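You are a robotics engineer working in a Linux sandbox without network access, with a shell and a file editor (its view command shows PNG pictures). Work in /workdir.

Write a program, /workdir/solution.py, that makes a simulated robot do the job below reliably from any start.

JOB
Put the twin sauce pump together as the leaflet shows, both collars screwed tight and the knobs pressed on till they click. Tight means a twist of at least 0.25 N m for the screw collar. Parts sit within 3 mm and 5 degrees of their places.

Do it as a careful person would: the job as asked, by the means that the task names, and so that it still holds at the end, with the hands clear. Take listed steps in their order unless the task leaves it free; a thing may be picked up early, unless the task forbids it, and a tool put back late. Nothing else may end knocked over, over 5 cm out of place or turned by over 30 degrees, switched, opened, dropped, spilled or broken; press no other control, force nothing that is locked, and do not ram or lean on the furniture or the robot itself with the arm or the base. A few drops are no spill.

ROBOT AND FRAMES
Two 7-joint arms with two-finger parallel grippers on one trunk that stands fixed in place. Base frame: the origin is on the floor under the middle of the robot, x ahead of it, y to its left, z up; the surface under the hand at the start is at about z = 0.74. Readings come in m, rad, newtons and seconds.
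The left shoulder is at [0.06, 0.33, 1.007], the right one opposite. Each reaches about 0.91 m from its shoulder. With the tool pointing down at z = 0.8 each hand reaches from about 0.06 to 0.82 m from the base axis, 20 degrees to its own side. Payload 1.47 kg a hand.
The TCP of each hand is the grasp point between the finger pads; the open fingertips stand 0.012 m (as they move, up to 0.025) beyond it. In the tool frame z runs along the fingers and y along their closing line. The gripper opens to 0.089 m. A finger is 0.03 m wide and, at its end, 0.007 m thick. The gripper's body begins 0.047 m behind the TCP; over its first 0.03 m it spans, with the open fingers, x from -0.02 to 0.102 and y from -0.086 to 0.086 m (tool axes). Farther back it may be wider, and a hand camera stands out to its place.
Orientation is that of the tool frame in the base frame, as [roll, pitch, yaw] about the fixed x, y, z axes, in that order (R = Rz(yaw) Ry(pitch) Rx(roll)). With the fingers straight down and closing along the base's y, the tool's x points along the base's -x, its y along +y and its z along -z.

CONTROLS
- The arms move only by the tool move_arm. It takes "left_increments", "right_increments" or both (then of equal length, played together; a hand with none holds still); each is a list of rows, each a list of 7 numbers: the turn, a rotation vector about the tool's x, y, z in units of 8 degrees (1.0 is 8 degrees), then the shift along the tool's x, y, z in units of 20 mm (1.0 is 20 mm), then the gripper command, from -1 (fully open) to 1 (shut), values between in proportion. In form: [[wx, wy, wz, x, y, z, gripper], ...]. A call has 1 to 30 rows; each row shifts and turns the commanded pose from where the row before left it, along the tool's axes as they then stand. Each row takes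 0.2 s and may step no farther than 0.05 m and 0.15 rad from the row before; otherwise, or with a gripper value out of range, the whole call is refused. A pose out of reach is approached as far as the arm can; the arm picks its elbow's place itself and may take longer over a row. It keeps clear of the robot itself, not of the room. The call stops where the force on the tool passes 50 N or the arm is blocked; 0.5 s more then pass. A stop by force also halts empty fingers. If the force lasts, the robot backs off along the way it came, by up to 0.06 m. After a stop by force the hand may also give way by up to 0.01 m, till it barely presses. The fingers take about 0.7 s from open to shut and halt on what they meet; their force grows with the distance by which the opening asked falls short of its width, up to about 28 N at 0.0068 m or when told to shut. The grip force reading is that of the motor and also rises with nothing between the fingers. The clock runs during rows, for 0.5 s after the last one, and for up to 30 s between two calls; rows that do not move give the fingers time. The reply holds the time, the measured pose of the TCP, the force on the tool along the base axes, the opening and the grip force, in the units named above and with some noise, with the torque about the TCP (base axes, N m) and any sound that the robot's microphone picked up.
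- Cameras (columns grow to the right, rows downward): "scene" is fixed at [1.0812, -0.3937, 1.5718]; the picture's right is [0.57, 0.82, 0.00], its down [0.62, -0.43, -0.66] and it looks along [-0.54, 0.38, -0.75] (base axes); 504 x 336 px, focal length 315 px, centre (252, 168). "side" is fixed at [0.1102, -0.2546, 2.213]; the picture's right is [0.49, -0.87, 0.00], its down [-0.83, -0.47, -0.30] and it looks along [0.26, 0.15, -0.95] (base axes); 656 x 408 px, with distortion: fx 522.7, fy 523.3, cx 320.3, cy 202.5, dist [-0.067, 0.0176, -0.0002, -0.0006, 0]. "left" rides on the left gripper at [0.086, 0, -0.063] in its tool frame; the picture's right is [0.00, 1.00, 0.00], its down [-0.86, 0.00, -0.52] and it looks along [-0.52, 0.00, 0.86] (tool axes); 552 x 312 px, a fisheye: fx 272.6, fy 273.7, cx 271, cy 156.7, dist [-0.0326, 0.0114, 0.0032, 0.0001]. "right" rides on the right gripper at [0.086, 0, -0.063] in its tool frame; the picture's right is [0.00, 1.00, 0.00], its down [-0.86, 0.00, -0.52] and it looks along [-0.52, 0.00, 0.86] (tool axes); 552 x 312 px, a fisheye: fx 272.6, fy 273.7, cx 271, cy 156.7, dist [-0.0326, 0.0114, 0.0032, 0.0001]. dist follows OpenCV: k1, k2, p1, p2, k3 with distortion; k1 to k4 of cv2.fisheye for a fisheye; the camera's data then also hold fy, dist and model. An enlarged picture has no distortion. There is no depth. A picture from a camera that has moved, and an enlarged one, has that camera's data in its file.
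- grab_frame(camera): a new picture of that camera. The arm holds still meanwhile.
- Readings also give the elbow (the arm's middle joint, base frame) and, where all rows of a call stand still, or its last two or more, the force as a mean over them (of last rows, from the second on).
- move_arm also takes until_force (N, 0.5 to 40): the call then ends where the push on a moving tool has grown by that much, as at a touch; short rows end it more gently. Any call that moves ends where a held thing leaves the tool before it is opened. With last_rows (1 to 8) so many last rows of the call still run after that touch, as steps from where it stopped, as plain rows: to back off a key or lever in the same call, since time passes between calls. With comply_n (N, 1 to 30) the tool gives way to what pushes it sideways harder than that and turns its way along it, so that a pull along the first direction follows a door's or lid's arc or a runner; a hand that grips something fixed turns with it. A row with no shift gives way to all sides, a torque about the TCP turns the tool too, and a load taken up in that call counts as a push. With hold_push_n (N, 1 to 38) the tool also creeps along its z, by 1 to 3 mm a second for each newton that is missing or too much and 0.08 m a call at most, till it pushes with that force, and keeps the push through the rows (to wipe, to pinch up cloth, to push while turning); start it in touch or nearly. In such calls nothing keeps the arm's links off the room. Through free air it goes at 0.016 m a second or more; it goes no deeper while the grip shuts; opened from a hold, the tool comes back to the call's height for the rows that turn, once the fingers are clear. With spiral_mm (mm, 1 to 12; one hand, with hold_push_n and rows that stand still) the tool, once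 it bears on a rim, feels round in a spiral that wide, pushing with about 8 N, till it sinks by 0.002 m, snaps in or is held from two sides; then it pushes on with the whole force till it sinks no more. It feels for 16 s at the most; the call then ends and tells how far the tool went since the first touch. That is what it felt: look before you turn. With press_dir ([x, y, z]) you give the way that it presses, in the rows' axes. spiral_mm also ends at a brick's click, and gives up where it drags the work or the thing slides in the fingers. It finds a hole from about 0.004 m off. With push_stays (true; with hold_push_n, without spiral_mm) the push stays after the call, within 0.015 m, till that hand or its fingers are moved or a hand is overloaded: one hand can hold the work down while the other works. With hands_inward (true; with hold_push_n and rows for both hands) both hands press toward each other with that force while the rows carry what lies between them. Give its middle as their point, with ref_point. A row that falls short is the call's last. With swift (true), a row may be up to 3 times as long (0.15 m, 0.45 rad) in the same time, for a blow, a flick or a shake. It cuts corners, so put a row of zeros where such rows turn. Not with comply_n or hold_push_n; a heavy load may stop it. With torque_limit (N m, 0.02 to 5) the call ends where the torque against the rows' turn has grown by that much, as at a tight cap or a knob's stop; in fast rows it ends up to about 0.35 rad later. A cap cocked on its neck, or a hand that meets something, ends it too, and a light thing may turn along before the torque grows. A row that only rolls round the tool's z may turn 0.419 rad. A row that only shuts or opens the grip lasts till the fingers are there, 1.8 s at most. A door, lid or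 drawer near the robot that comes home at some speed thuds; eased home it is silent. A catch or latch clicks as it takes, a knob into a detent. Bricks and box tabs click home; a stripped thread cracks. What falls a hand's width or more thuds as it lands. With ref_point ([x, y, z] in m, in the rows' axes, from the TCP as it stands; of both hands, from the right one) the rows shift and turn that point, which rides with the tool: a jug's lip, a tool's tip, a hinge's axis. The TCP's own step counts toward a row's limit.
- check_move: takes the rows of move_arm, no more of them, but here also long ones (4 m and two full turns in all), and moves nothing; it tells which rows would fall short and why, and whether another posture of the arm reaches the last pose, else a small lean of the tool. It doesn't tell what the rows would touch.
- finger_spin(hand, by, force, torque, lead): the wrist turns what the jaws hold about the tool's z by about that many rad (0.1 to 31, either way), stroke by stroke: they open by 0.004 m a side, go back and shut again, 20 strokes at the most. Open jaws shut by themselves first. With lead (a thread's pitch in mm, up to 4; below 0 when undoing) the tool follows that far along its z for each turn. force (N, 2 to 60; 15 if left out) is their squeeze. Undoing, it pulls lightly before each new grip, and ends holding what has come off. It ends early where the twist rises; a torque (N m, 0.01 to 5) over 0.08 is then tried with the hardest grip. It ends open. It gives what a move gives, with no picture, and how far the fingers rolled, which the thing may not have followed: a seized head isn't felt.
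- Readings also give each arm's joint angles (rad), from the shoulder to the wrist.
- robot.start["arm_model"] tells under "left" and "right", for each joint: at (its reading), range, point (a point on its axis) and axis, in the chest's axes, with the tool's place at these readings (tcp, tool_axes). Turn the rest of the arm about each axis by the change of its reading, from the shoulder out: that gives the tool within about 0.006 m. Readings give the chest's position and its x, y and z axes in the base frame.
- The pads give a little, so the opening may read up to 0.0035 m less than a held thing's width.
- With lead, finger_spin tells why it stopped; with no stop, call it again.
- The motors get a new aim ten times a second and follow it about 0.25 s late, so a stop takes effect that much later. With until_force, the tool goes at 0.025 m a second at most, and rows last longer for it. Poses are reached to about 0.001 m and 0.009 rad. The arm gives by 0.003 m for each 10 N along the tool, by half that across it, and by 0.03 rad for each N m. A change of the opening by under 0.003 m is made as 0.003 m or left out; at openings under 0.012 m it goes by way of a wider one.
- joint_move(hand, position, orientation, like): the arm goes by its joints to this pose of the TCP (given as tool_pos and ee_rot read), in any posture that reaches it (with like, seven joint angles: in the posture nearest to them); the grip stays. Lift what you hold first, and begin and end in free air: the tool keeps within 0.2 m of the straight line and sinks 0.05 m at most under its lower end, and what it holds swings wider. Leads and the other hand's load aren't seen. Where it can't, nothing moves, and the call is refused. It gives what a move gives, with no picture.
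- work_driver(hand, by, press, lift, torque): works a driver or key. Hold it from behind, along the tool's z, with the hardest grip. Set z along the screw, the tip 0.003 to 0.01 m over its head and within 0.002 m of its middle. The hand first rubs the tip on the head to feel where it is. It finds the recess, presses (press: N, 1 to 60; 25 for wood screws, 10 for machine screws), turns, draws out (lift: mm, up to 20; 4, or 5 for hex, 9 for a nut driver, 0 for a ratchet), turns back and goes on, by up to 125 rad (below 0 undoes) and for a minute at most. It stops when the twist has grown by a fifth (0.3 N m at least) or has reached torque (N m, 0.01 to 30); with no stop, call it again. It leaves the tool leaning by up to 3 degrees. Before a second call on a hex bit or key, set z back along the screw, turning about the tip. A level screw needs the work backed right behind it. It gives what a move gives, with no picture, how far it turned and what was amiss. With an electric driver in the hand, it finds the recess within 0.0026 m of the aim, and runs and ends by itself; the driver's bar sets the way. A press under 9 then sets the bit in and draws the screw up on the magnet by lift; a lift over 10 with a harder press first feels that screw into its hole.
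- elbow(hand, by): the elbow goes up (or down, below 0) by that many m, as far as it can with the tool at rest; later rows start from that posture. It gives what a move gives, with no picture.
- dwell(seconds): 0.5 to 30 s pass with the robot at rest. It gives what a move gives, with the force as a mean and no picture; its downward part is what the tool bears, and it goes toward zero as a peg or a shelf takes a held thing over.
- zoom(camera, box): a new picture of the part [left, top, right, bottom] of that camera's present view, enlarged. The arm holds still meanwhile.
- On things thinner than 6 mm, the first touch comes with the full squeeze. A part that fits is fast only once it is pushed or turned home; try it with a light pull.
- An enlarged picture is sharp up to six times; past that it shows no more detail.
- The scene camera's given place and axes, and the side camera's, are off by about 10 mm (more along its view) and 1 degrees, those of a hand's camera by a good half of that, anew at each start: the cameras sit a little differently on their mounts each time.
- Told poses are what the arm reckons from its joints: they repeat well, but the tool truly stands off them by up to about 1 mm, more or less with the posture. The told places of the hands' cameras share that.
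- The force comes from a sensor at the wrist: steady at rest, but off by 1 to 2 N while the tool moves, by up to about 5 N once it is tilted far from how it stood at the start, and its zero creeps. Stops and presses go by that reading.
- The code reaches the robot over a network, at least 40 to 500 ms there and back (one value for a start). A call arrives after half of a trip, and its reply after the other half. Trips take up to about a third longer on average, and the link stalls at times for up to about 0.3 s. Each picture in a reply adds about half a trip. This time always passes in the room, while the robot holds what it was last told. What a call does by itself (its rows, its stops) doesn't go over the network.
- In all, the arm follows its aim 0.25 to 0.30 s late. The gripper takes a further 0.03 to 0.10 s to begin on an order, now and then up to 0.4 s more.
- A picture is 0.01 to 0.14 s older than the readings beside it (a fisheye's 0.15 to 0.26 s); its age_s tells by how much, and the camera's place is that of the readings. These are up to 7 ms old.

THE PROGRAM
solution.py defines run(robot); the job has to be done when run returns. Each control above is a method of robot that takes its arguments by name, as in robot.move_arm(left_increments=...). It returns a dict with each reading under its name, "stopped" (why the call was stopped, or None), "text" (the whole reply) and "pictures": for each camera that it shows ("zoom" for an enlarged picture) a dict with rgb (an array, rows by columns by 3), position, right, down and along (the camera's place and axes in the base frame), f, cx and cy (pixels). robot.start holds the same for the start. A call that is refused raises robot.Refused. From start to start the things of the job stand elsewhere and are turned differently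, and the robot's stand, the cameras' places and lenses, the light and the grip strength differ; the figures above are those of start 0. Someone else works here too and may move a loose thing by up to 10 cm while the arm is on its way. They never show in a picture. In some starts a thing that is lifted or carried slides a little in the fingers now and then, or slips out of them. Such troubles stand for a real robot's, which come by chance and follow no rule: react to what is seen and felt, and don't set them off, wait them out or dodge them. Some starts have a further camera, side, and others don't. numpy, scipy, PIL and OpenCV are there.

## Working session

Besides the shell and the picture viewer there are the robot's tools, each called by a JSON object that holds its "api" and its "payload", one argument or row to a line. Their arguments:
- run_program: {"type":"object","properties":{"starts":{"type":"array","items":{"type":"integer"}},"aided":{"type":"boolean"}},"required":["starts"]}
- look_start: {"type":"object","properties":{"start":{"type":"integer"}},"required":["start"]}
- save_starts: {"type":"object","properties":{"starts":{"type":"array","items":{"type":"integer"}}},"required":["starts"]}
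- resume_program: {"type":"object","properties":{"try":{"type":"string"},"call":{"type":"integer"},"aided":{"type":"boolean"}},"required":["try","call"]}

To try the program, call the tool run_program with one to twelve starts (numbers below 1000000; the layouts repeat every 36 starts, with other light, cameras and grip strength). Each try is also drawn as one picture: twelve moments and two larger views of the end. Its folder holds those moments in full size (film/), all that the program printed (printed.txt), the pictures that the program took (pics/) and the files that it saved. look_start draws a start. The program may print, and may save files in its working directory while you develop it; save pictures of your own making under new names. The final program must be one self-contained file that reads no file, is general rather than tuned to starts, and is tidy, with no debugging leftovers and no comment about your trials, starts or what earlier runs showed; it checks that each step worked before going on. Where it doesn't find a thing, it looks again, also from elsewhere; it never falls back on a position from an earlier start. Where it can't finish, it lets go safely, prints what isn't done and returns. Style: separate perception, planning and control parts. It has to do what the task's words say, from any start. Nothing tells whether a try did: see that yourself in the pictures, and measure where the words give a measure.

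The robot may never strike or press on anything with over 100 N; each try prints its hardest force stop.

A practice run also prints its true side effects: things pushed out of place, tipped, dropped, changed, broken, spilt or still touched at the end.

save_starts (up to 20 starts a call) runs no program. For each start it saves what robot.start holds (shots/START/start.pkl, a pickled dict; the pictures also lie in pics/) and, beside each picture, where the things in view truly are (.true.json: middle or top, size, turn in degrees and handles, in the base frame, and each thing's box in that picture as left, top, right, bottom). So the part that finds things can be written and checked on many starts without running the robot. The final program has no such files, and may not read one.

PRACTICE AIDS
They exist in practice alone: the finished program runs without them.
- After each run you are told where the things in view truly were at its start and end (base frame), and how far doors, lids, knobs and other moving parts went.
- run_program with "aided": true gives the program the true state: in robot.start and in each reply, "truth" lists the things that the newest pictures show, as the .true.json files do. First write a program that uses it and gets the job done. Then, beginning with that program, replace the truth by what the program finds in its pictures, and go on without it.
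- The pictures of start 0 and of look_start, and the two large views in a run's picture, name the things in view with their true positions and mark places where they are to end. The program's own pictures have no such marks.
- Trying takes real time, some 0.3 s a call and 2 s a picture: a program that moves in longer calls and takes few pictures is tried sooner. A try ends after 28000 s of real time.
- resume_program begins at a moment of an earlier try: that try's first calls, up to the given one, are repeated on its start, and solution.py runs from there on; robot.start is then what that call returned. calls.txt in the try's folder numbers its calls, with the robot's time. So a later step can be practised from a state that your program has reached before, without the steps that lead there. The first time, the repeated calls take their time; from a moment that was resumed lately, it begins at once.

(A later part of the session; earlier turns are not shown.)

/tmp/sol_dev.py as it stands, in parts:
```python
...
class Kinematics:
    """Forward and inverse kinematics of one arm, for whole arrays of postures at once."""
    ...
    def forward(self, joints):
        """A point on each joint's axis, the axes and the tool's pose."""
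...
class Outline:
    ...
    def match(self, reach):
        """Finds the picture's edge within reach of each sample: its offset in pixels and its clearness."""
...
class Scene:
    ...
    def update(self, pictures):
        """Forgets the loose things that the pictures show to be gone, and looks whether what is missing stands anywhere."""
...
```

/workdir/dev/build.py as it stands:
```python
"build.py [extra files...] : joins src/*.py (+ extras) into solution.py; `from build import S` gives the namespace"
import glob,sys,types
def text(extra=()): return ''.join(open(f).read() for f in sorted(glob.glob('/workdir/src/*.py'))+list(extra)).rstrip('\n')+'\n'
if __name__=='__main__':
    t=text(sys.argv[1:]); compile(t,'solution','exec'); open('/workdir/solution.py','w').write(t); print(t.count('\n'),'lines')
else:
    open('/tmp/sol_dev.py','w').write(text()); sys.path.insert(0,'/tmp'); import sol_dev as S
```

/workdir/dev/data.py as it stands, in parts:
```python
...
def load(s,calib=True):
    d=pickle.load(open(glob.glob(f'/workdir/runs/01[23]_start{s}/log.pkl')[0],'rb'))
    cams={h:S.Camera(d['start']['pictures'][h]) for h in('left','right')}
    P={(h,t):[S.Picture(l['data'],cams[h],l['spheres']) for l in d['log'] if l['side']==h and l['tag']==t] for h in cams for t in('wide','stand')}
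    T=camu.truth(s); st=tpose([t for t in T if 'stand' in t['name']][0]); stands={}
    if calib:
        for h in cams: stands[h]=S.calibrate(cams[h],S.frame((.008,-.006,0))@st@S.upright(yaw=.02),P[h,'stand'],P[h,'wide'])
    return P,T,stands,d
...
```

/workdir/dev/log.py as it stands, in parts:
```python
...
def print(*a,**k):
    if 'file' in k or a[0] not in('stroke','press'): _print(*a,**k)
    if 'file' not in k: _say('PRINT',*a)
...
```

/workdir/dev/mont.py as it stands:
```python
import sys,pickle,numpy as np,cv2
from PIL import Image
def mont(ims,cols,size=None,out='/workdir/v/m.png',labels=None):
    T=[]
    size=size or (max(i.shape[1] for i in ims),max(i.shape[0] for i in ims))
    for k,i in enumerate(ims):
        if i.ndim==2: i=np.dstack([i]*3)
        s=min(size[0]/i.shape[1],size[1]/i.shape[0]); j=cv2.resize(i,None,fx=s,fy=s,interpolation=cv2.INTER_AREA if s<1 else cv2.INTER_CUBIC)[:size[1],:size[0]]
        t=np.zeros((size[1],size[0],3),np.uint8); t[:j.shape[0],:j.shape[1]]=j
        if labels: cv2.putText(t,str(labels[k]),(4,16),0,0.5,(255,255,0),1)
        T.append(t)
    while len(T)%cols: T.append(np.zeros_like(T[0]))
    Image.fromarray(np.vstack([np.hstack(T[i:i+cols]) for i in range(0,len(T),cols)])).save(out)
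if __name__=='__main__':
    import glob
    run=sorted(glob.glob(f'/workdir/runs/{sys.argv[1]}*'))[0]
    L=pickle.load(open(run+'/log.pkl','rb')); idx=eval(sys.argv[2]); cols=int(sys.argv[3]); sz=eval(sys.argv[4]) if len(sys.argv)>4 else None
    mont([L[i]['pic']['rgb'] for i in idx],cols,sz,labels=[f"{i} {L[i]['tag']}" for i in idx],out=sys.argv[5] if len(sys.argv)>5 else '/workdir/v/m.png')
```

```bash
cd /workdir/dev; cat dv.sh; grep -n "PRINT\|PLAN\|REFUSED\|recognise\|STOP" ../runs/029_start60/dev.txt | cut -c1-220 | sed -n 1,70p
```

```text
#!/bin/bash
# dv.sh RUN_START [grep pattern] : compact dev log
cut -c1-190 /workdir/runs/${1/_/_start}/dev.txt | sed 's/, /,/g; s/move_arm //; s/ ([a-z]* hand)//; s/\.0\([],]\)/\1/g; s/-0\([],]\)/0\1/g' | grep -E "${2:-.}"
4:[76] PLAN drip tray right w54 lean 0 cost 0.0/0.7 open 72/63 lift 0.14/0.14 clock 145.4
8:[88] PRINT Trouble: a free move was stopped: test drop
10:[114] recognise drip tray True 4 [447.8, -73.1, 8.5] t0 foot-0 from t0 sup 0.89 ev 431 err 1
11:[114] PLAN drip tray right w54 lean 0 cost 0.0/0.7 open 72/63 lift 0.14/0.14 clock 248.3
15:[131]    move_arm right STOP row 11 (right hand): touch [] ([579.1, -37.7, 781.3], [0.3, 0.0, 0.3], [-0.04, 0.01, 0.04], 54.0)
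18:[135] PLAN red tub right w3 lean 10 cost 0.0/0.2 open 21/21 lift 0.14/0.14 clock 324.5
23:[146]    move_arm right STOP  ['heard: thud'] ([663.9, -293.8, 990.1], [0.0, -0.4, 0.0], [0.08, 0.0, 0.0], 14.8)
25:[147] PRINT Trouble: a free move was stopped: test drop
28:[173] recognise red tub True 4 [595.3, -264.3, 41.5] t90 foot-0 from t90 sup 0.72 ev 113 err 1
29:[173] PLAN red tub right w84 lean 0 cost 0.0/0.0 open 89/89 lift 0.14/0.00 left w3 lean 45 cost 0.0/0.0 open 12/21 lift 0.00/0.14 clock 405.1
35:[203]    move_arm left STOP row 20 (left hand): touch [] ([685.8, 63.8, 850.2], [0.6, 0.4, 2.1], [-0.02, 0.18, -0.01], 3.0)
38:[206] PLAN brown tub left w3 lean 20 cost 0.0/0.2 open 21/21 lift 0.14/0.14 clock 492.1
44:[220] PRINT Trouble: a free move was stopped: test drop
47:[245] recognise brown tub True 4 [776.8, 227.7, 41.5] t90 foot-0 from t89 sup 0.84 ev 126 err 1
48:[245] PLAN brown tub left w84 lean 15 cost 0.5/0.0 open 89/89 lift 0.14/0.00 right w3 lean 125 cost 0.0/0.0 open 12/21 lift 0.00/0.14 clock 566.4
51:[259] REFUSED joint_move was refused: it found no way there; nothing moved [0.3, 0.52, -0.02, 1.2, -0.12, 1.65, -0.52] [0.16, 0.54, -0.0, 1.8, 1.74, 2.34, -2.53]
52:[260] REFUSED joint_move was refused: it found no way there; nothing moved [0.15, 0.48, -0.02, 1.19, 0.21, 1.66, 0.83] [0.16, 0.6, -0.0, 1.79, 1.69, 2.35, -2.6]
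53:[260] REFUSED joint_move was refused: it found no way there; nothing moved [0.15, 0.48, -0.02, 1.19, 0.21, 1.66, 0.83] [0.18, 0.34, -0.0, 1.75, 1.96, 2.26, -2.22]
54:[261] REFUSED joint_move was refused: it found no way there; nothing moved [0.19, 0.0, 0.0, 1.36, 0.22, 1.94, 0.96] [0.16, 0.6, -0.0, 1.79, 1.69, 2.35, -2.6]
55:[261] REFUSED joint_move was refused: it found no way there; nothing moved [0.19, 0.0, 0.0, 1.36, 0.22, 1.94, 0.96] [0.18, 0.34, -0.0, 1.75, 1.96, 2.26, -2.22]
56:[262] REFUSED joint_move was refused: it found no way there; nothing moved [0.32, -0.04, 0.15, 1.29, -0.1, 2.14, -0.37] [0.16, 0.6, -0.0, 1.79, 1.69, 2.35, -2.6]
57:[262] REFUSED joint_move was refused: it found no way there; nothing moved [0.32, -0.04, 0.15, 1.29, -0.1, 2.14, -0.37] [0.2, 0.26, -0.0, 1.62, 2.11, 2.15, -1.99]
58:[263] REFUSED joint_move was refused: it found no way there; nothing moved [0.57, -0.17, 0.04, 1.23, -0.29, 2.03, -1.83] [0.16, 0.6, -0.0, 1.79, 1.69, 2.35, -2.6]
59:[264] REFUSED joint_move was refused: it found no way there; nothing moved [0.17, -0.45, 0.44, 1.26, -0.09, 2.24, -1.79] [0.16, 0.6, -0.0, 1.79, 1.69, 2.35, -2.6]
60:[264] PRINT Trouble: there is no free route for the arm
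62:[270]    move_arm left STOP row 5 (left hand): touch [] ([768.9, 217.2, 802.0], [1.1, 1.2, 1.7], [-0.15, 0.16, -0.01], 84.0)
65:[297] recognise brown tub True 4 [777.9, 227.6, 41.5] t90 foot-0 from t90 sup 0.86 ev 110 err 1
66:[297] PLAN brown tub left w84 lean 15 cost 0.6/0.0 open 89/89 lift 0.14/0.00 right w3 lean 113 cost 0.0/0.0 open 12/21 lift 0.00/0.14 clock 695.2
69:[311] REFUSED joint_move was refused: it found no way there; nothing moved [0.3, 0.52, -0.03, 1.19, -0.12, 1.65, 2.62] [0.18, 0.75, -0.0, 1.41, 1.52, 2.43, 0.15]
70:[311] REFUSED joint_move was refused: it found no way there; nothing moved [0.3, 0.52, -0.03, 1.19, -0.12, 1.65, 2.62] [0.19, 0.57, -0.0, 1.31, 1.83, 2.4, 0.56]
71:[312] REFUSED joint_move was refused: it found no way there; nothing moved [0.4, 0.05, 0.01, 1.37, -0.11, 1.95, 2.72] [0.18, 0.75, -0.0, 1.41, 1.52, 2.43, 0.15]
72:[312] REFUSED joint_move was refused: it found no way there; nothing moved [0.4, 0.05, 0.01, 1.37, -0.11, 1.95, 2.72] [0.19, 0.57, -0.0, 1.31, 1.83, 2.4, 0.56]
73:[313] REFUSED joint_move was refused: it found no way there; nothing moved [0.45, -0.14, 0.05, 1.42, -0.26, 1.79, 1.27] [0.18, 0.75, -0.0, 1.41, 1.52, 2.43, 0.15]
74:[314] REFUSED joint_move was refused: it found no way there; nothing moved [0.36, -0.09, -0.08, 1.12, 0.1, 1.87, -0.34] [0.18, 0.75, -0.0, 1.41, 1.52, 2.43, 0.15]
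75:[314] REFUSED joint_move was refused: it found no way there; nothing moved [0.36, -0.09, -0.08, 1.12, 0.1, 1.87, -0.34] [0.03, 0.27, -0.0, 2.02, 1.22, 2.53, -0.11]
76:[315] REFUSED joint_move was refused: it found no way there; nothing moved [0.35, 0.05, -0.09, 0.83, 0.12, 2.02, -0.34] [0.19, 0.57, -0.0, 1.31, 1.83, 2.4, 0.56]
77:[316] REFUSED joint_move was refused: it found no way there; nothing moved [0.39, -0.01, -0.05, 0.76, 0.1, 2.15, -0.26] [0.18, 0.75, -0.0, 1.41, 1.52, 2.43, 0.15]
78:[316] PRINT Trouble: there is no free route for the arm
82:[349] recognise brown tub True 4 [777.7, 228.4, 41.9] t90 foot-0 from t90 sup 0.55 ev 63 err 1
83:[349] PLAN brown tub left w84 lean 15 cost 0.6/0.0 open 89/89 lift 0.14/0.00 right w3 lean 125 cost 0.0/0.0 open 12/21 lift 0.00/0.14 clock 830.7
86:[363] REFUSED joint_move was refused: it found no way there; nothing moved [0.3, 0.54, -0.03, 1.17, -0.12, 1.67, -0.52] [0.16, 0.54, -0.0, 1.8, 1.74, 2.34, -2.53]
87:[364] REFUSED joint_move was refused: it found no way there; nothing moved [0.16, 0.48, -0.04, 1.18, 0.22, 1.67, 0.83] [0.16, 0.6, -0.0, 1.79, 1.69, 2.35, -2.6]
88:[364] REFUSED joint_move was refused: it found no way there; nothing moved [0.16, 0.48, -0.04, 1.18, 0.22, 1.67, 0.83] [0.18, 0.34, -0.0, 1.75, 1.96, 2.26, -2.22]
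89:[365] REFUSED joint_move was refused: it found no way there; nothing moved [0.21, 0.01, -0.01, 1.35, 0.22, 1.95, 0.97] [0.16, 0.6, -0.0, 1.79, 1.69, 2.35, -2.6]
90:[365] REFUSED joint_move was refused: it found no way there; nothing moved [0.21, 0.01, -0.01, 1.35, 0.22, 1.95, 0.97] [0.18, 0.34, -0.0, 1.75, 1.96, 2.26, -2.22]
91:[366] REFUSED joint_move was refused: it found no way there; nothing moved [0.34, -0.03, 0.14, 1.28, -0.11, 2.14, -0.36] [0.16, 0.6, -0.0, 1.79, 1.69, 2.35, -2.6]
92:[366] REFUSED joint_move was refused: it found no way there; nothing moved [0.34, -0.03, 0.14, 1.28, -0.11, 2.14, -0.36] [0.2, 0.26, -0.0, 1.62, 2.11, 2.15, -1.99]
93:[367] REFUSED joint_move was refused: it found no way there; nothing moved [0.58, -0.17, 0.03, 1.23, -0.29, 2.01, -1.82] [0.16, 0.6, -0.0, 1.79, 1.69, 2.35, -2.6]
94:[368] REFUSED joint_move was refused: it found no way there; nothing moved [0.71, -0.1, 0.04, 0.92, -0.03, 2.6, -0.07] [0.16, 0.6, -0.0, 1.79, 1.69, 2.35, -2.6]
95:[368] PRINT Trouble: there is no free route for the arm
97:[374]    move_arm left STOP row 7 (left hand): touch [] ([768.6, 217.6, 797.2], [1.1, 0.4, 2.5], [-0.03, 0.16, 0.01], 84.0)
100:[401] recognise brown tub True 4 [778.4, 228.8, 41.5] t90 foot-0 from t90 sup 0.85 ev 115 err 1
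101:[401] PLAN brown tub left w84 lean 15 cost 0.6/0.0 open 89/89 lift 0.14/0.00 right w3 lean 125 cost 0.0/0.0 open 12/21 lift 0.00/0.14 clock 963.7
104:[415] REFUSED joint_move was refused: it found no way there; nothing moved [0.28, 0.52, -0.0, 1.2, -0.13, 1.64, -0.52] [0.16, 0.54, -0.0, 1.8, 1.74, 2.34, -2.53]
105:[416] REFUSED joint_move was refused: it found no way there; nothing moved [0.15, 0.47, -0.02, 1.21, 0.2, 1.64, 0.82] [0.16, 0.6, -0.0, 1.79, 1.69, 2.35, -2.6]
106:[416] REFUSED joint_move was refused: it found no way there; nothing moved [0.15, 0.47, -0.02, 1.21, 0.2, 1.64, 0.82] [0.18, 0.34, -0.0, 1.75, 1.96, 2.26, -2.22]
107:[417] REFUSED joint_move was refused: it found no way there; nothing moved [0.2, -0.0, 0.0, 1.38, 0.21, 1.92, 0.96] [0.16, 0.6, -0.0, 1.79, 1.69, 2.35, -2.6]
108:[417] REFUSED joint_move was refused: it found no way there; nothing moved [0.2, -0.0, 0.0, 1.38, 0.21, 1.92, 0.96] [0.18, 0.34, -0.0, 1.75, 1.96, 2.26, -2.22]
109:[418] REFUSED joint_move was refused: it found no way there; nothing moved [0.32, -0.05, 0.14, 1.31, -0.09, 2.12, -0.38] [0.16, 0.6, -0.0, 1.79, 1.69, 2.35, -2.6]
110:[418] REFUSED joint_move was refused: it found no way there; nothing moved [0.32, -0.05, 0.14, 1.31, -0.09, 2.12, -0.38] [0.2, 0.26, -0.0, 1.62, 2.11, 2.15, -1.99]
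111:[419] REFUSED joint_move was refused: it found no way there; nothing moved [0.57, -0.16, 0.02, 1.22, -0.27, 2.03, -1.83] [0.16, 0.6, -0.0, 1.79, 1.69, 2.35, -2.6]
112:[420] REFUSED joint_move was refused: it found no way there; nothing moved [0.69, -0.14, 0.05, 0.98, -0.01, 2.55, -0.08] [0.16, 0.6, -0.0, 1.79, 1.69, 2.35, -2.6]
113:[420] PRINT Trouble: there is no free route for the arm
115:[426]    move_arm left STOP row 9 (left hand): touch [] ([770.0, 218.2, 797.8], [0.5, 1.2, 2.8], [-0.23, 0.13, -0.01], 84.0)
118:[453] recognise brown tub True 4 [779.1, 228.7, 41.5] t90 foot-0 from t89 sup 0.82 ev 108 err 1
119:[453] PLAN brown tub left w84 lean 15 cost 0.6/0.0 open 89/89 lift 0.14/0.00 right w3 lean 125 cost 0.0/0.0 open 12/21 lift 0.00/0.14 clock 1095.1
122:[467] REFUSED joint_move was refused: it found no way there; nothing moved [0.3, 0.52, -0.04, 1.19, -0.12, 1.65, -0.52] [0.16, 0.54, -0.0, 1.8, 1.74, 2.34, -2.53]
123:[467] REFUSED joint_move was refused: it found no way there; nothing moved [0.3, 0.52, -0.04, 1.19, -0.12, 1.65, -0.52] [0.18, 0.34, -0.0, 1.75, 1.96, 2.26, -2.22]
124:[468] REFUSED joint_move was refused: it found no way there; nothing moved [0.15, 0.48, -0.02, 1.18, 0.2, 1.66, 0.83] [0.16, 0.6, -0.0, 1.79, 1.69, 2.35, -2.6]
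125:[468] REFUSED joint_move was refused: it found no way there; nothing moved [0.15, 0.48, -0.02, 1.18, 0.2, 1.66, 0.83] [0.18, 0.34, -0.0, 1.75, 1.96, 2.26, -2.22]
```

```bash
cd /workdir/dev; export OMP_NUM_THREADS=1 OPENBLAS_NUM_THREADS=1; cat > rf.py <<'E'
from rl import *
import re
np.set_printoptions(suppress=True,precision=2,linewidth=200)
st=pickle.load(open('eb.pkl','rb'))[1]; K={s:S.Kinematics(st,s) for s in('left','right')}
print(K['left'].limits.T)
acc=[];ref=[]
for d in sorted(glob.glob('/workdir/runs/02[2-9]_start*')):
    try: R=pickle.load(open(d+'/log.pkl','rb'))
    except Exception: continue
    prev=dict(R['start']); calls={}
    for l in R['log']:
        if 'call' not in l: continue
        if l['call']=='joint_move':
            s=l['args']['hand']; acc.append((d[14:],s,np.array(prev[s+'_joint angles']),np.array(l['args']['like']),np.array(l['reply'][s+'_joint angles'])))
        prev.update(l['reply']); calls[l['n']]=dict(prev)
    for line in open(d+'/dev.txt'):
        m=re.match(r'\[(\d+)\] REFUSED joint_move was refused: (.*?) (\[.*?\]) (\[.*?\])',line)
        if m:
            a,b=np.array(eval(m[3])),np.array(eval(m[4])); c=calls[int(m[1])]; s='left' if np.abs(a-c['left_joint angles']).max()<.02 else 'right'
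            ref.append((d[14:],s,a,b,m[2],int(m[1])))
pickle.dump((acc,ref),open('rf.pkl','wb'))
print(len(acc),len(ref)); seen=set()
for r in ref:
    key=(r[0],tuple(np.round(r[3],1)))
    if key in seen: continue
    seen.add(key); print(r[0],r[5],r[1],r[2],r[3],K[r[1]].forward(r[3])[2][:3,3],r[4][:18])
print('accepted, large j6')
for a in sorted(acc,key=lambda a:-a[4][5])[:25]: print(a[0],a[1],a[2],a[4])
E
python3 rf.py
```

```text
[[-3.05 -2.02 -3.05 -0.05 -3.05 -1.66 -3.05]
 [ 3.05  2.06  3.05  3.16  3.05  3.11  3.05]]
9275 86
027_start27 306 left [-1.5  -0.3   1.44  2.28  0.17  0.99  1.92] [ 0.49  0.43  0.    1.25 -0.13  1.34  0.81] [0.62 0.06 1.06] it found no way th
029_start60 259 left [ 0.3   0.52 -0.02  1.2  -0.12  1.65 -0.52] [ 0.16  0.54 -0.    1.8   1.74  2.34 -2.53] [0.46 0.04 1.16] it found no way th
029_start60 260 left [ 0.15  0.48 -0.02  1.19  0.21  1.66  0.83] [ 0.16  0.6  -0.    1.79  1.69  2.35 -2.6 ] [0.46 0.04 1.13] it found no way th
029_start60 260 left [ 0.15  0.48 -0.02  1.19  0.21  1.66  0.83] [ 0.18  0.34 -0.    1.75  1.96  2.26 -2.22] [0.46 0.03 1.29] it found no way th
029_start60 262 left [ 0.32 -0.04  0.15  1.29 -0.1   2.14 -0.37] [ 0.2   0.26 -0.    1.62  2.11  2.15 -1.99] [0.46 0.03 1.39] it found no way th
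029_start60 311 left [ 0.3   0.52 -0.03  1.19 -0.12  1.65  2.62] [ 0.18  0.75 -0.    1.41  1.52  2.43  0.15] [0.46 0.04 1.13] it found no way th
029_start60 311 left [ 0.3   0.52 -0.03  1.19 -0.12  1.65  2.62] [ 0.19  0.57 -0.    1.31  1.83  2.4   0.56] [0.46 0.03 1.29] it found no way th
029_start60 314 left [ 0.36 -0.09 -0.08  1.12  0.1   1.87 -0.34] [ 0.03  0.27 -0.    2.02  1.22  2.53 -0.11] [0.33 0.13 1.16] it found no way th
029_start60 624 left [ 0.18 -0.11  0.08  1.12  0.28  2.27  1.13] [ 0.24  0.86 -0.    0.94 -0.25  1.23 -1.99] [0.76 0.21 0.93] it found no way th
029_start62 489 right [0.17 0.16 0.12 1.52 0.77 1.72 1.52] [ 0.49  0.65  0.    1.04 -0.    1.46 -1.12] [ 0.63 -0.03  1.  ] it found no way th
029_start69 546 right [0.17 0.24 0.12 1.71 0.78 1.63 2.17] [ 0.24  0.64 -0.    1.06  0.17  1.4  -1.32] [ 0.69 -0.14  1.  ] it found no way th
029_start70 432 right [0.22 0.18 0.12 1.44 0.66 1.74 1.76] [ 0.51  0.64 -0.    1.08  0.1   1.27 -0.6 ] [0.64 0.02 1.  ] it found no way th
accepted, large j6
029_start60 left [ 0.58 -0.17  0.03  1.23 -0.29  2.01 -1.82] [ 0.71 -0.1   0.04  0.92 -0.03  2.6  -0.07]
029_start60 left [ 0.56 -0.15  0.04  1.22 -0.28  2.02 -1.84] [ 0.73 -0.1   0.01  0.92 -0.03  2.59 -0.08]
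029_start60 left [ 0.57 -0.15  0.02  1.22 -0.27  2.03 -1.83] [ 0.69 -0.14  0.05  0.98 -0.01  2.55 -0.08]
029_start64 left [-0.13 -0.7   0.19  2.    0.13  1.83 -1.52] [ 0.23  0.88  0.01  1.02  1.15  2.49 -2.06]
029_start60 left [ 0.3  -0.02  0.16  1.28 -0.1   2.12 -0.38] [ 0.18 -0.11  0.08  1.12  0.28  2.27  1.13]
029_start60 left [ 0.57 -0.17  0.04  1.23 -0.29  2.03 -1.83] [ 0.17 -0.45  0.43  1.26 -0.09  2.24 -1.79]
024_start2 right [ 1.94  0.75 -2.3   2.16  0.53  1.53  2.61] [ 0.99 -0.24 -0.61  1.15 -0.17  2.18 -2.85]
029_start62 left [ 1.37  0.36 -1.36  2.39  0.41  0.9   2.66] [ 0.54 -0.33 -0.03  1.29 -0.01  2.17 -2.74]
029_start60 left [ 0.35  0.05 -0.09  0.83  0.12  2.02 -0.34] [ 0.39 -0.01 -0.05  0.76  0.1   2.15 -0.26]
029_start60 left [ 0.33  0.06 -0.07  0.82  0.12  2.01 -0.33] [ 0.36  0.01 -0.04  0.73  0.1   2.15 -0.26]
029_start60 left [0.19 0.01 0.   1.36 0.22 1.94 0.96] [ 0.32 -0.04  0.15  1.29 -0.1   2.14 -0.37]
029_start60 left [ 0.21  0.01 -0.01  1.35  0.22  1.95  0.97] [ 0.34 -0.03  0.14  1.28 -0.11  2.14 -0.36]
029_start60 left [0.2  0.01 0.01 1.35 0.22 1.94 0.96] [ 0.31 -0.03  0.15  1.28 -0.1   2.14 -0.38]
029_start60 left [ 0.21  0.02 -0.    1.35  0.21  1.94  0.96] [ 0.32 -0.03  0.15  1.28 -0.1   2.13 -0.38]
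029_start60 left [ 0.21  0.02 -0.    1.34  0.21  1.94  0.95] [ 0.32 -0.03  0.15  1.27 -0.1   2.13 -0.39]
029_start60 left [0.19 0.02 0.01 1.34 0.21 1.94 0.96] [ 0.3  -0.02  0.16  1.28 -0.1   2.12 -0.38]
029_start60 left [ 0.2  -0.01  0.    1.38  0.21  1.92  0.95] [ 0.32 -0.05  0.14  1.31 -0.09  2.12 -0.38]
025_start15 left [ 0.18  0.39  0.05  1.62  0.02  1.08 -0.79] [ 0.3   0.21  0.03  1.67  0.88  2.06 -1.47]
029_start62 left [-0.12 -0.7   0.19  2.    0.13  1.83 -1.51] [-0.02 -0.57  0.44  1.59  0.27  2.06 -1.08]
029_start69 left [ 0.27  0.27  0.03  1.8   0.02  1.03 -0.53] [ 0.28  0.21  0.04  1.68  0.88  2.06 -1.47]
028_start55 left [ 0.73  0.52 -0.02  0.99 -0.04  1.5   0.36] [-0.15 -0.55  0.2   1.64  0.12  2.04 -1.5 ]
029_start60 left [ 0.32 -0.03  0.15  1.27 -0.1   2.13 -0.39] [ 0.58 -0.14  0.02  1.19 -0.28  2.04 -1.85]
029_start60 left [ 0.32 -0.05  0.14  1.31 -0.09  2.12 -0.38] [ 0.57 -0.15  0.02  1.22 -0.27  2.03 -1.83]
029_start60 left [ 0.32 -0.04  0.15  1.29 -0.1   2.14 -0.37] [ 0.57 -0.17  0.04  1.23 -0.29  2.03 -1.83]
022_start19 right [ 1.37  0.79 -1.84  1.75  0.76  1.63  2.63] [ 1.25  0.6  -1.8   1.17  0.66  2.02  2.78]
```

```bash
cd /workdir/dev; export OMP_NUM_THREADS=1 OPENBLAS_NUM_THREADS=1; cat > rf2.py <<'E'
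from rl import *
np.set_printoptions(suppress=True,precision=2,linewidth=200)
st=pickle.load(open('eb.pkl','rb'))[1]; K={s:S.Kinematics(st,s) for s in('left','right')}
acc,ref=pickle.load(open('rf.pkl','rb'))
def desc(s,a,b):
    p,_,t=K[s].forward(b); J=np.linspace(a,b,30); P=K[s].forward(J)[2][:,:3,3]
    return 'tcp',t[:3,3],'z',t[:3,2],'x',t[:3,0],'wrist',p[4],'det %.2f'%np.linalg.norm(P-np.linspace(P[0],P[-1],30),axis=1).max()
seen=set()
for r in ref:
    key=(r[0],tuple(np.round(r[3],1)))
    if key in seen: continue
    seen.add(key); print(r[0][:3],r[0][9:],r[5],r[1][0],r[3],*desc(r[1],r[2],r[3]))
print()
for a in acc:
    if K[a[1]].forward(a[4])[2][2,2]>-.35: print(a[0][:3],a[0][9:],a[1][0],a[4],*desc(a[1],a[2],a[4]),'off %.2f'%np.abs(a[3]-a[4]).max())
E
python3 rf2.py | awk '!s[$0]++' | cut -c1-200 | head -70
```

```text
027 27 306 l [ 0.49  0.43  0.    1.25 -0.13  1.34  0.81] tcp [0.62 0.06 1.06] z [ 0.17  0.05 -0.98] x [0.94 0.29 0.18] wrist [0.52 0.09 1.29] det 0.09
029 60 259 l [ 0.16  0.54 -0.    1.8   1.74  2.34 -2.53] tcp [0.46 0.04 1.16] z [-0.52 -0.63  0.57] x [0.01 0.66 0.75] wrist [0.55 0.25 1.05] det 0.14
029 60 260 l [ 0.16  0.6  -0.    1.79  1.69  2.35 -2.6 ] tcp [0.46 0.04 1.13] z [-0.53 -0.63  0.57] x [0.01 0.67 0.75] wrist [0.55 0.25 1.02] det 0.10
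029 60 260 l [ 0.18  0.34 -0.    1.75  1.96  2.26 -2.22] tcp [0.46 0.03 1.29] z [-0.53 -0.63  0.57] x [0.01 0.67 0.74] wrist [0.54 0.24 1.16] det 0.11
029 60 262 l [ 0.2   0.26 -0.    1.62  2.11  2.15 -1.99] tcp [0.46 0.03 1.39] z [-0.53 -0.63  0.58] x [0.01 0.67 0.74] wrist [0.53 0.24 1.25] det 0.15
029 60 311 l [ 0.18  0.75 -0.    1.41  1.52  2.43  0.15] tcp [0.46 0.04 1.13] z [-0.75 -0.53  0.39] x [ 0.29 -0.81 -0.51] wrist [0.62 0.23 1.06] det 0.11
029 60 311 l [ 0.19  0.57 -0.    1.31  1.83  2.4   0.56] tcp [0.46 0.03 1.29] z [-0.76 -0.52  0.39] x [ 0.29 -0.81 -0.51] wrist [0.6  0.23 1.19] det 0.13
029 60 314 l [ 0.03  0.27 -0.    2.02  1.22  2.53 -0.11] tcp [0.33 0.13 1.16] z [-0.76 -0.52  0.39] x [ 0.29 -0.81 -0.51] wrist [0.5  0.32 1.11] det 0.10
029 60 624 l [ 0.24  0.86 -0.    0.94 -0.25  1.23 -1.99] tcp [0.76 0.21 0.93] z [ 0.17  0.2  -0.97] x [-0.64 -0.72 -0.26] wrist [0.65 0.19 1.16] det 0.06
029 62 489 r [ 0.49  0.65  0.    1.04 -0.    1.46 -1.12] tcp [ 0.63 -0.03  1.  ] z [-0.01 -0.   -1.  ] x [-0.04  1.   -0.  ] wrist [ 0.56 -0.06  1.24] det 0.01
029 69 546 r [ 0.24  0.64 -0.    1.06  0.17  1.4  -1.32] tcp [ 0.69 -0.14  1.  ] z [ 0.    0.17 -0.99] x [0.04 0.98 0.17] wrist [ 0.61 -0.2   1.24] det 0.01
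029 70 432 r [ 0.51  0.64 -0.    1.08  0.1   1.27 -0.6 ] tcp [0.64 0.02 1.  ] z [ 0.09  0.16 -0.98] x [0.46 0.87 0.18] wrist [ 0.56 -0.05  1.24] det 0.01

024 2 l [ 0.2  -0.26  0.03  2.42  1.75  1.3   1.13] tcp [0.44 0.02 1.13] z [ 0.09 -1.   -0.01] x [-0.17 -0.   -0.99] wrist [0.35 0.26 1.18] det 0.03 off 0.04
024 2 r [-0.09 -0.24  0.03  2.41  1.58  1.55 -0.43] tcp [ 0.45 -0.11  1.13] z [ 0.08  1.   -0.01] x [ 0.98 -0.09 -0.17] wrist [ 0.37 -0.35  1.18] det 0.07 off 0.03
024 7 l [ 0.24 -0.31 -0.01  2.3   1.6   1.3  -2.34] tcp [0.43 0.02 1.18] z [ 0.03 -1.   -0.08] x [-0.34 -0.09  0.94] wrist [0.36 0.26 1.23] det 0.07 off 0.01
024 7 l [ 0.24 -0.28 -0.01  2.35  1.62  1.3  -2.42] tcp [0.43 0.02 1.15] z [ 0.03 -1.   -0.08] x [-0.34 -0.09  0.94] wrist [0.36 0.26 1.21] det 0.00 off 0.01
024 7 r [-0.06 -0.18  0.01  2.38  1.49  1.54  0.59] tcp [ 0.45 -0.11  1.1 ] z [ 0.03  1.   -0.08] x [ 0.34 -0.09 -0.94] wrist [ 0.38 -0.35  1.17] det 0.06 off 0.01
026 27 r [ 0.73 -0.53  0.01  2.54 -2.23  0.48  0.89] tcp [ 0.44 -0.04  1.13] z [ 0.93  0.35 -0.12] x [-0.33  0.94  0.12] wrist [ 0.24 -0.17  1.21] det 0.11 off 0.01
026 27 l [-0.41 -0.76  0.27  2.5   1.65  1.46 -0.04] tcp [0.41 0.12 1.22] z [ 0.33 -0.94 -0.12] x [ 0.93  0.34 -0.12] wrist [0.26 0.32 1.27] det 0.07 off 0.05
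026 27 l [-0.46 -0.73  0.35  2.66  1.72  1.48 -0.25] tcp [0.41 0.12 1.14] z [ 0.33 -0.94 -0.12] x [ 0.93  0.34 -0.12] wrist [0.26 0.32 1.2 ] det 0.00 off 0.04
026 27 r [ 0.39 -0.99  0.23  2.62 -1.04  0.17 -0.2 ] tcp [ 0.36 -0.07  1.26] z [ 0.93  0.34 -0.12] x [-0.33  0.94  0.13] wrist [ 0.15 -0.22  1.26] det 0.01 off 0.01
029 63 r [ 0.89  0.9  -1.01  2.08 -0.18 -0.76 -2.28] tcp [ 0.74 -0.27  0.93] z [ 0.94 -0.03 -0.34] x [-0.34  0.01 -0.94] wrist [ 0.49 -0.32  0.96] det 0.13 off 0.04
029 63 r [ 0.72  0.66 -0.73  2.1  -0.03 -0.68 -2.68] tcp [ 0.74 -0.27  0.96] z [ 0.94 -0.03 -0.34] x [-0.34  0.01 -0.94] wrist [ 0.49 -0.3   0.98] det 0.01 off 0.03
029 63 r [ 0.76  0.52 -0.79  1.96 -0.27 -0.45 -2.56] tcp [ 0.77 -0.24  1.05] z [ 0.94  0.03 -0.34] x [-0.34 -0.01 -0.94] wrist [ 0.52 -0.29  1.07] det 0.07 off 0.03
029 63 r [ 0.88  0.85 -1.04  1.95 -0.37 -0.65 -2.16] tcp [ 0.77 -0.24  0.97] z [ 0.94  0.03 -0.35] x [-0.35 -0.01 -0.94] wrist [ 0.53 -0.31  1.01] det 0.01 off 0.02
029 63 r [ 0.65  0.58 -0.72  1.98 -0.33 -0.58 -2.53] tcp [ 0.77 -0.25  1.01] z [ 0.94  0.07 -0.34] x [-0.34 -0.02 -0.94] wrist [ 0.52 -0.31  1.03] det 0.08 off 0.04
029 63 r [ 0.61  0.63 -0.65  1.99 -0.23 -0.64 -2.61] tcp [ 0.77 -0.25  0.98] z [ 0.94  0.07 -0.34] x [-0.34 -0.02 -0.94] wrist [ 0.52 -0.31  1.  ] det 0.00 off 0.02
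029 63 r [-0.    0.22  0.04  1.75 -0.73 -0.06 -2.44] tcp [ 0.77 -0.25  1.19] z [ 0.94  0.07 -0.34] x [-0.34 -0.03 -0.94] wrist [ 0.52 -0.32  1.22] det 0.04 off 0.04
029 63 r [ 0.92  0.9  -0.99  2.04 -0.16 -0.71 -2.29] tcp [ 0.75 -0.24  0.93] z [ 0.94 -0.01 -0.34] x [-0.34  0.   -0.94] wrist [ 0.5  -0.29  0.97] det 0.12 off 0.03
029 63 r [ 0.76  0.67 -0.71  2.06  0.02 -0.65 -2.7 ] tcp [ 0.75 -0.24  0.96] z [ 0.94 -0.01 -0.34] x [-0.34  0.   -0.94] wrist [ 0.49 -0.27  0.98] det 0.01 off 0.04
029 63 r [ 0.58  0.59 -0.68  2.   -0.39 -0.66 -2.52] tcp [ 0.76 -0.26  0.99] z [ 0.93  0.11 -0.34] x [-0.34 -0.04 -0.94] wrist [ 0.51 -0.33  1.02] det 0.09 off 0.01
029 63 r [ 0.54  0.65 -0.62  2.01 -0.32 -0.71 -2.58] tcp [ 0.76 -0.26  0.96] z [ 0.93  0.11 -0.34] x [-0.34 -0.04 -0.94] wrist [ 0.51 -0.33  0.99] det 0.00 off 0.02
029 63 r [ 0.64  0.57 -0.71  1.97 -0.35 -0.57 -2.52] tcp [ 0.77 -0.25  1.01] z [ 0.94  0.08 -0.34] x [-0.34 -0.03 -0.94] wrist [ 0.52 -0.31  1.04] det 0.08 off 0.03
029 63 r [ 0.61  0.63 -0.65  1.98 -0.27 -0.62 -2.59] tcp [ 0.77 -0.24  0.98] z [ 0.94  0.08 -0.34] x [-0.34 -0.03 -0.94] wrist [ 0.52 -0.31  1.01] det 0.00 off 0.03
029 63 r [ 0.07  0.22 -0.02  1.76 -0.56 -0.07 -2.59] tcp [ 0.77 -0.25  1.19] z [ 0.94  0.08 -0.34] x [-0.34 -0.03 -0.94] wrist [ 0.52 -0.31  1.22] det 0.04 off 0.01
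029 63 r [ 0.71  0.53 -0.76  1.93 -0.28 -0.45 -2.55] tcp [ 0.78 -0.24  1.05] z [ 0.94  0.03 -0.34] x [-0.34 -0.01 -0.94] wrist [ 0.52 -0.29  1.07] det 0.07 off 0.04
029 63 r [ 0.85  0.87 -1.03  1.92 -0.38 -0.66 -2.15] tcp [ 0.78 -0.24  0.96] z [ 0.94  0.02 -0.35] x [-0.35 -0.01 -0.94] wrist [ 0.53 -0.31  1.01] det 0.01 off 0.04
029 63 r [ 0.04  0.26 -0.01  1.67 -1.03 -0.01 -2.11] tcp [ 0.78 -0.24  1.18] z [ 0.94  0.03 -0.34] x [-0.34 -0.01 -0.94] wrist [ 0.53 -0.32  1.23] det 0.09 off 0.02
029 63 r [ 0.93  0.85 -1.08  1.96 -0.33 -0.6  -2.16] tcp [ 0.77 -0.24  0.98] z [ 0.94 -0.01 -0.34] x [-0.34  0.01 -0.94] wrist [ 0.52 -0.3   1.02] det 0.12 off 0.02
029 63 r [ 0.95  0.92 -0.99  2.04 -0.07 -0.66 -2.33] tcp [ 0.75 -0.24  0.93] z [ 0.94 -0.05 -0.34] x [-0.34  0.02 -0.94] wrist [ 0.5  -0.28  0.96] det 0.12 off 0.04
029 63 r [ 0.8   0.69 -0.7   2.05  0.15 -0.62 -2.77] tcp [ 0.75 -0.23  0.95] z [ 0.94 -0.05 -0.34] x [-0.34  0.02 -0.94] wrist [ 0.49 -0.25  0.97] det 0.01 off 0.05
029 63 r [ 0.24  0.59  0.07  1.89  0.64 -0.65  2.71] tcp [ 0.77 -0.24  0.98] z [ 0.94 -0.08 -0.34] x [-0.34  0.03 -0.94] wrist [ 0.52 -0.19  1.  ] det 0.08 off 0.06
029 64 r [ 0.2  -0.04  0.01  2.56  1.48  1.67  1.7 ] tcp [ 0.31 -0.02  1.02] z [-0.34  0.94  0.03] x [-0.83 -0.29 -0.47] wrist [ 0.36 -0.27  1.07] det 0.07 off 0.12
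029 64 l [ 0.23  0.88  0.01  1.02  1.15  2.49 -2.06] tcp [0.44 0.04 1.09] z [-0.94 -0.34  0.03] x [ 0.04 -0.01  1.  ] wrist [0.65 0.19 1.12] det 0.04 off 0.01
029 66 r [ 0.7  -0.53  0.03  2.54 -2.22  0.47 -2.24] tcp [ 0.44 -0.03  1.13] z [ 0.93  0.35 -0.13] x [ 0.33 -0.94 -0.12] wrist [ 0.24 -0.17  1.21] det 0.09 off 0.04
029 66 l [ 0.05 -0.68 -0.01  2.66  1.61  1.17  1.3 ] tcp [0.41 0.12 1.14] z [ 0.33 -0.94 -0.12] x [-0.16  0.07 -0.98] wrist [0.26 0.32 1.2 ] det 0.09 off 0.02
029 66 r [ 0.21 -1.04  0.41  2.59 -0.19  0.13  2.24] tcp [ 0.36 -0.07  1.3 ] z [ 0.93  0.35 -0.12] x [ 0.33 -0.94 -0.12] wrist [ 0.14 -0.19  1.26] det 0.01 off 0.06
```

```bash
cd /workdir/dev; ./dv.sh 029_68 "PRINT|STOP" | sed -n 8,16p; cat ../runs/02[2-9]*/dev.txt | grep STOP | sed 's/.*STOP//; s/\[.*//; s/[0-9.]\+/N/g' | sort | uniq -c | sort -rn | head; grep -c . ../runs/029_start6[135]/dev.txt; ./dv.sh 029_61 "PRINT|PLAN|recog" | tail -14;  ./dv.sh 029_65 "PRINT|PLAN|recog" | tail -8
```

```text
[225]    left STOP row 30: touch [] ([708.4,118.7,862.2],[0.2,0.2,0.8],[0,0.05,0.03],2.9)
[263] PRINT Trouble: the fingers do not hold the brown tub
[305]    left STOP row 20: touch [] ([580.6,-119,848.1],[-0.2,0,0.2],[-0.01,0.03,0.01],2.9)
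[320]    right STOP  ['heard: thud'] ([587.8,-422.3,894.8],[-0.2,-0.1,-0.5],[0.01,-0.01,0],54.5)
[321] PRINT Trouble: a free move was stopped: test drop
[363]    right STOP row 11: touch [] ([619.3,-121.8,875.7],[-0.1,-0.3,0.4],[-0.06,-0.07,0.02],42.0)
[379] PRINT Trouble: a free move was stopped: test drop
[425]    left STOP row 11: touch [] ([626.6,-3.4,875.7],[-0.3,0.3,-0.2],[-0.08,-0.02,-0.01],42.0)
[549]    left STOP row 3: the arm was blocked (forearm on something outside) [] ([446.2,373.8,796.9],[0,0,-0.3],[0.05,0.03,0],38.9)
    444  row N (right hand): touch 
    280  row N (left hand): touch 
    222   
    128  row N (right hand): the torque grew by the amount asked 
     58  row N (left hand): the torque grew by the amount asked 
      9  row N (right hand): the held thing left the tool 
      6  row N (left hand): the arm was blocked (forearm on something outside) 
      3  row N (left hand): the held thing left the tool 
      1  stopped (right hand): the force on the tool passed its limit at N N (the readings are from after the stop) 
      1  stopped (left hand): the held thing left the tool 
../runs/029_start61/dev.txt:147
../runs/029_start63/dev.txt:193
../runs/029_start65/dev.txt:81
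[544] recognise plunger True 4 [353.7,-237.8,8.9] t94 foot0 from t91 sup 0.66 ev 50 err 3
[544] PLAN none plunger
[544] PRINT Trouble: there is no way to bring the plunger to its place
[568] recognise plunger True 4 [353.9,-237.6,9] t94 foot0 from t87 sup 0.70 ev 53 err 3
[568] PLAN none plunger
[568] PRINT Trouble: there is no way to bring the plunger to its place
[592] recognise plunger True 4 [353.8,-237.9,8.9] t95 foot0 from t93 sup 0.63 ev 34 err 3
[592] PLAN none plunger
[592] PRINT Trouble: there is no way to bring the plunger to its place
[616] recognise plunger True 4 [353.8,-237.7,9] t95 foot0 from t90 sup 0.66 ev 38 err 3
[616] PLAN none plunger
[616] PRINT Trouble: there is no way to bring the plunger to its place
[616] PRINT Giving up: too many tries at the plunger
[617] PRINT Not done,still to be fitted: plunger,plunger,collar,collar,knob,knob
[309] recognise barrel True 3 [807,214.3,16.1] t87 foot0 from t85 sup 0.68 ev 25 err 1
[309] PLAN none barrel
[309] PRINT Trouble: there is no way to bring the barrel to its place
[331] recognise barrel True 3 [807.5,214,17.4] t83 foot0 from t84 sup 0.62 ev 25 err 2
[331] PLAN none barrel
[331] PRINT Trouble: there is no way to bring the barrel to its place
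[331] PRINT Giving up: too many tries at the barrel
[332] PRINT Not done,still to be fitted: barrel,ball,ball,spring,spring,plunger,plunger,collar,collar,knob,knob
```

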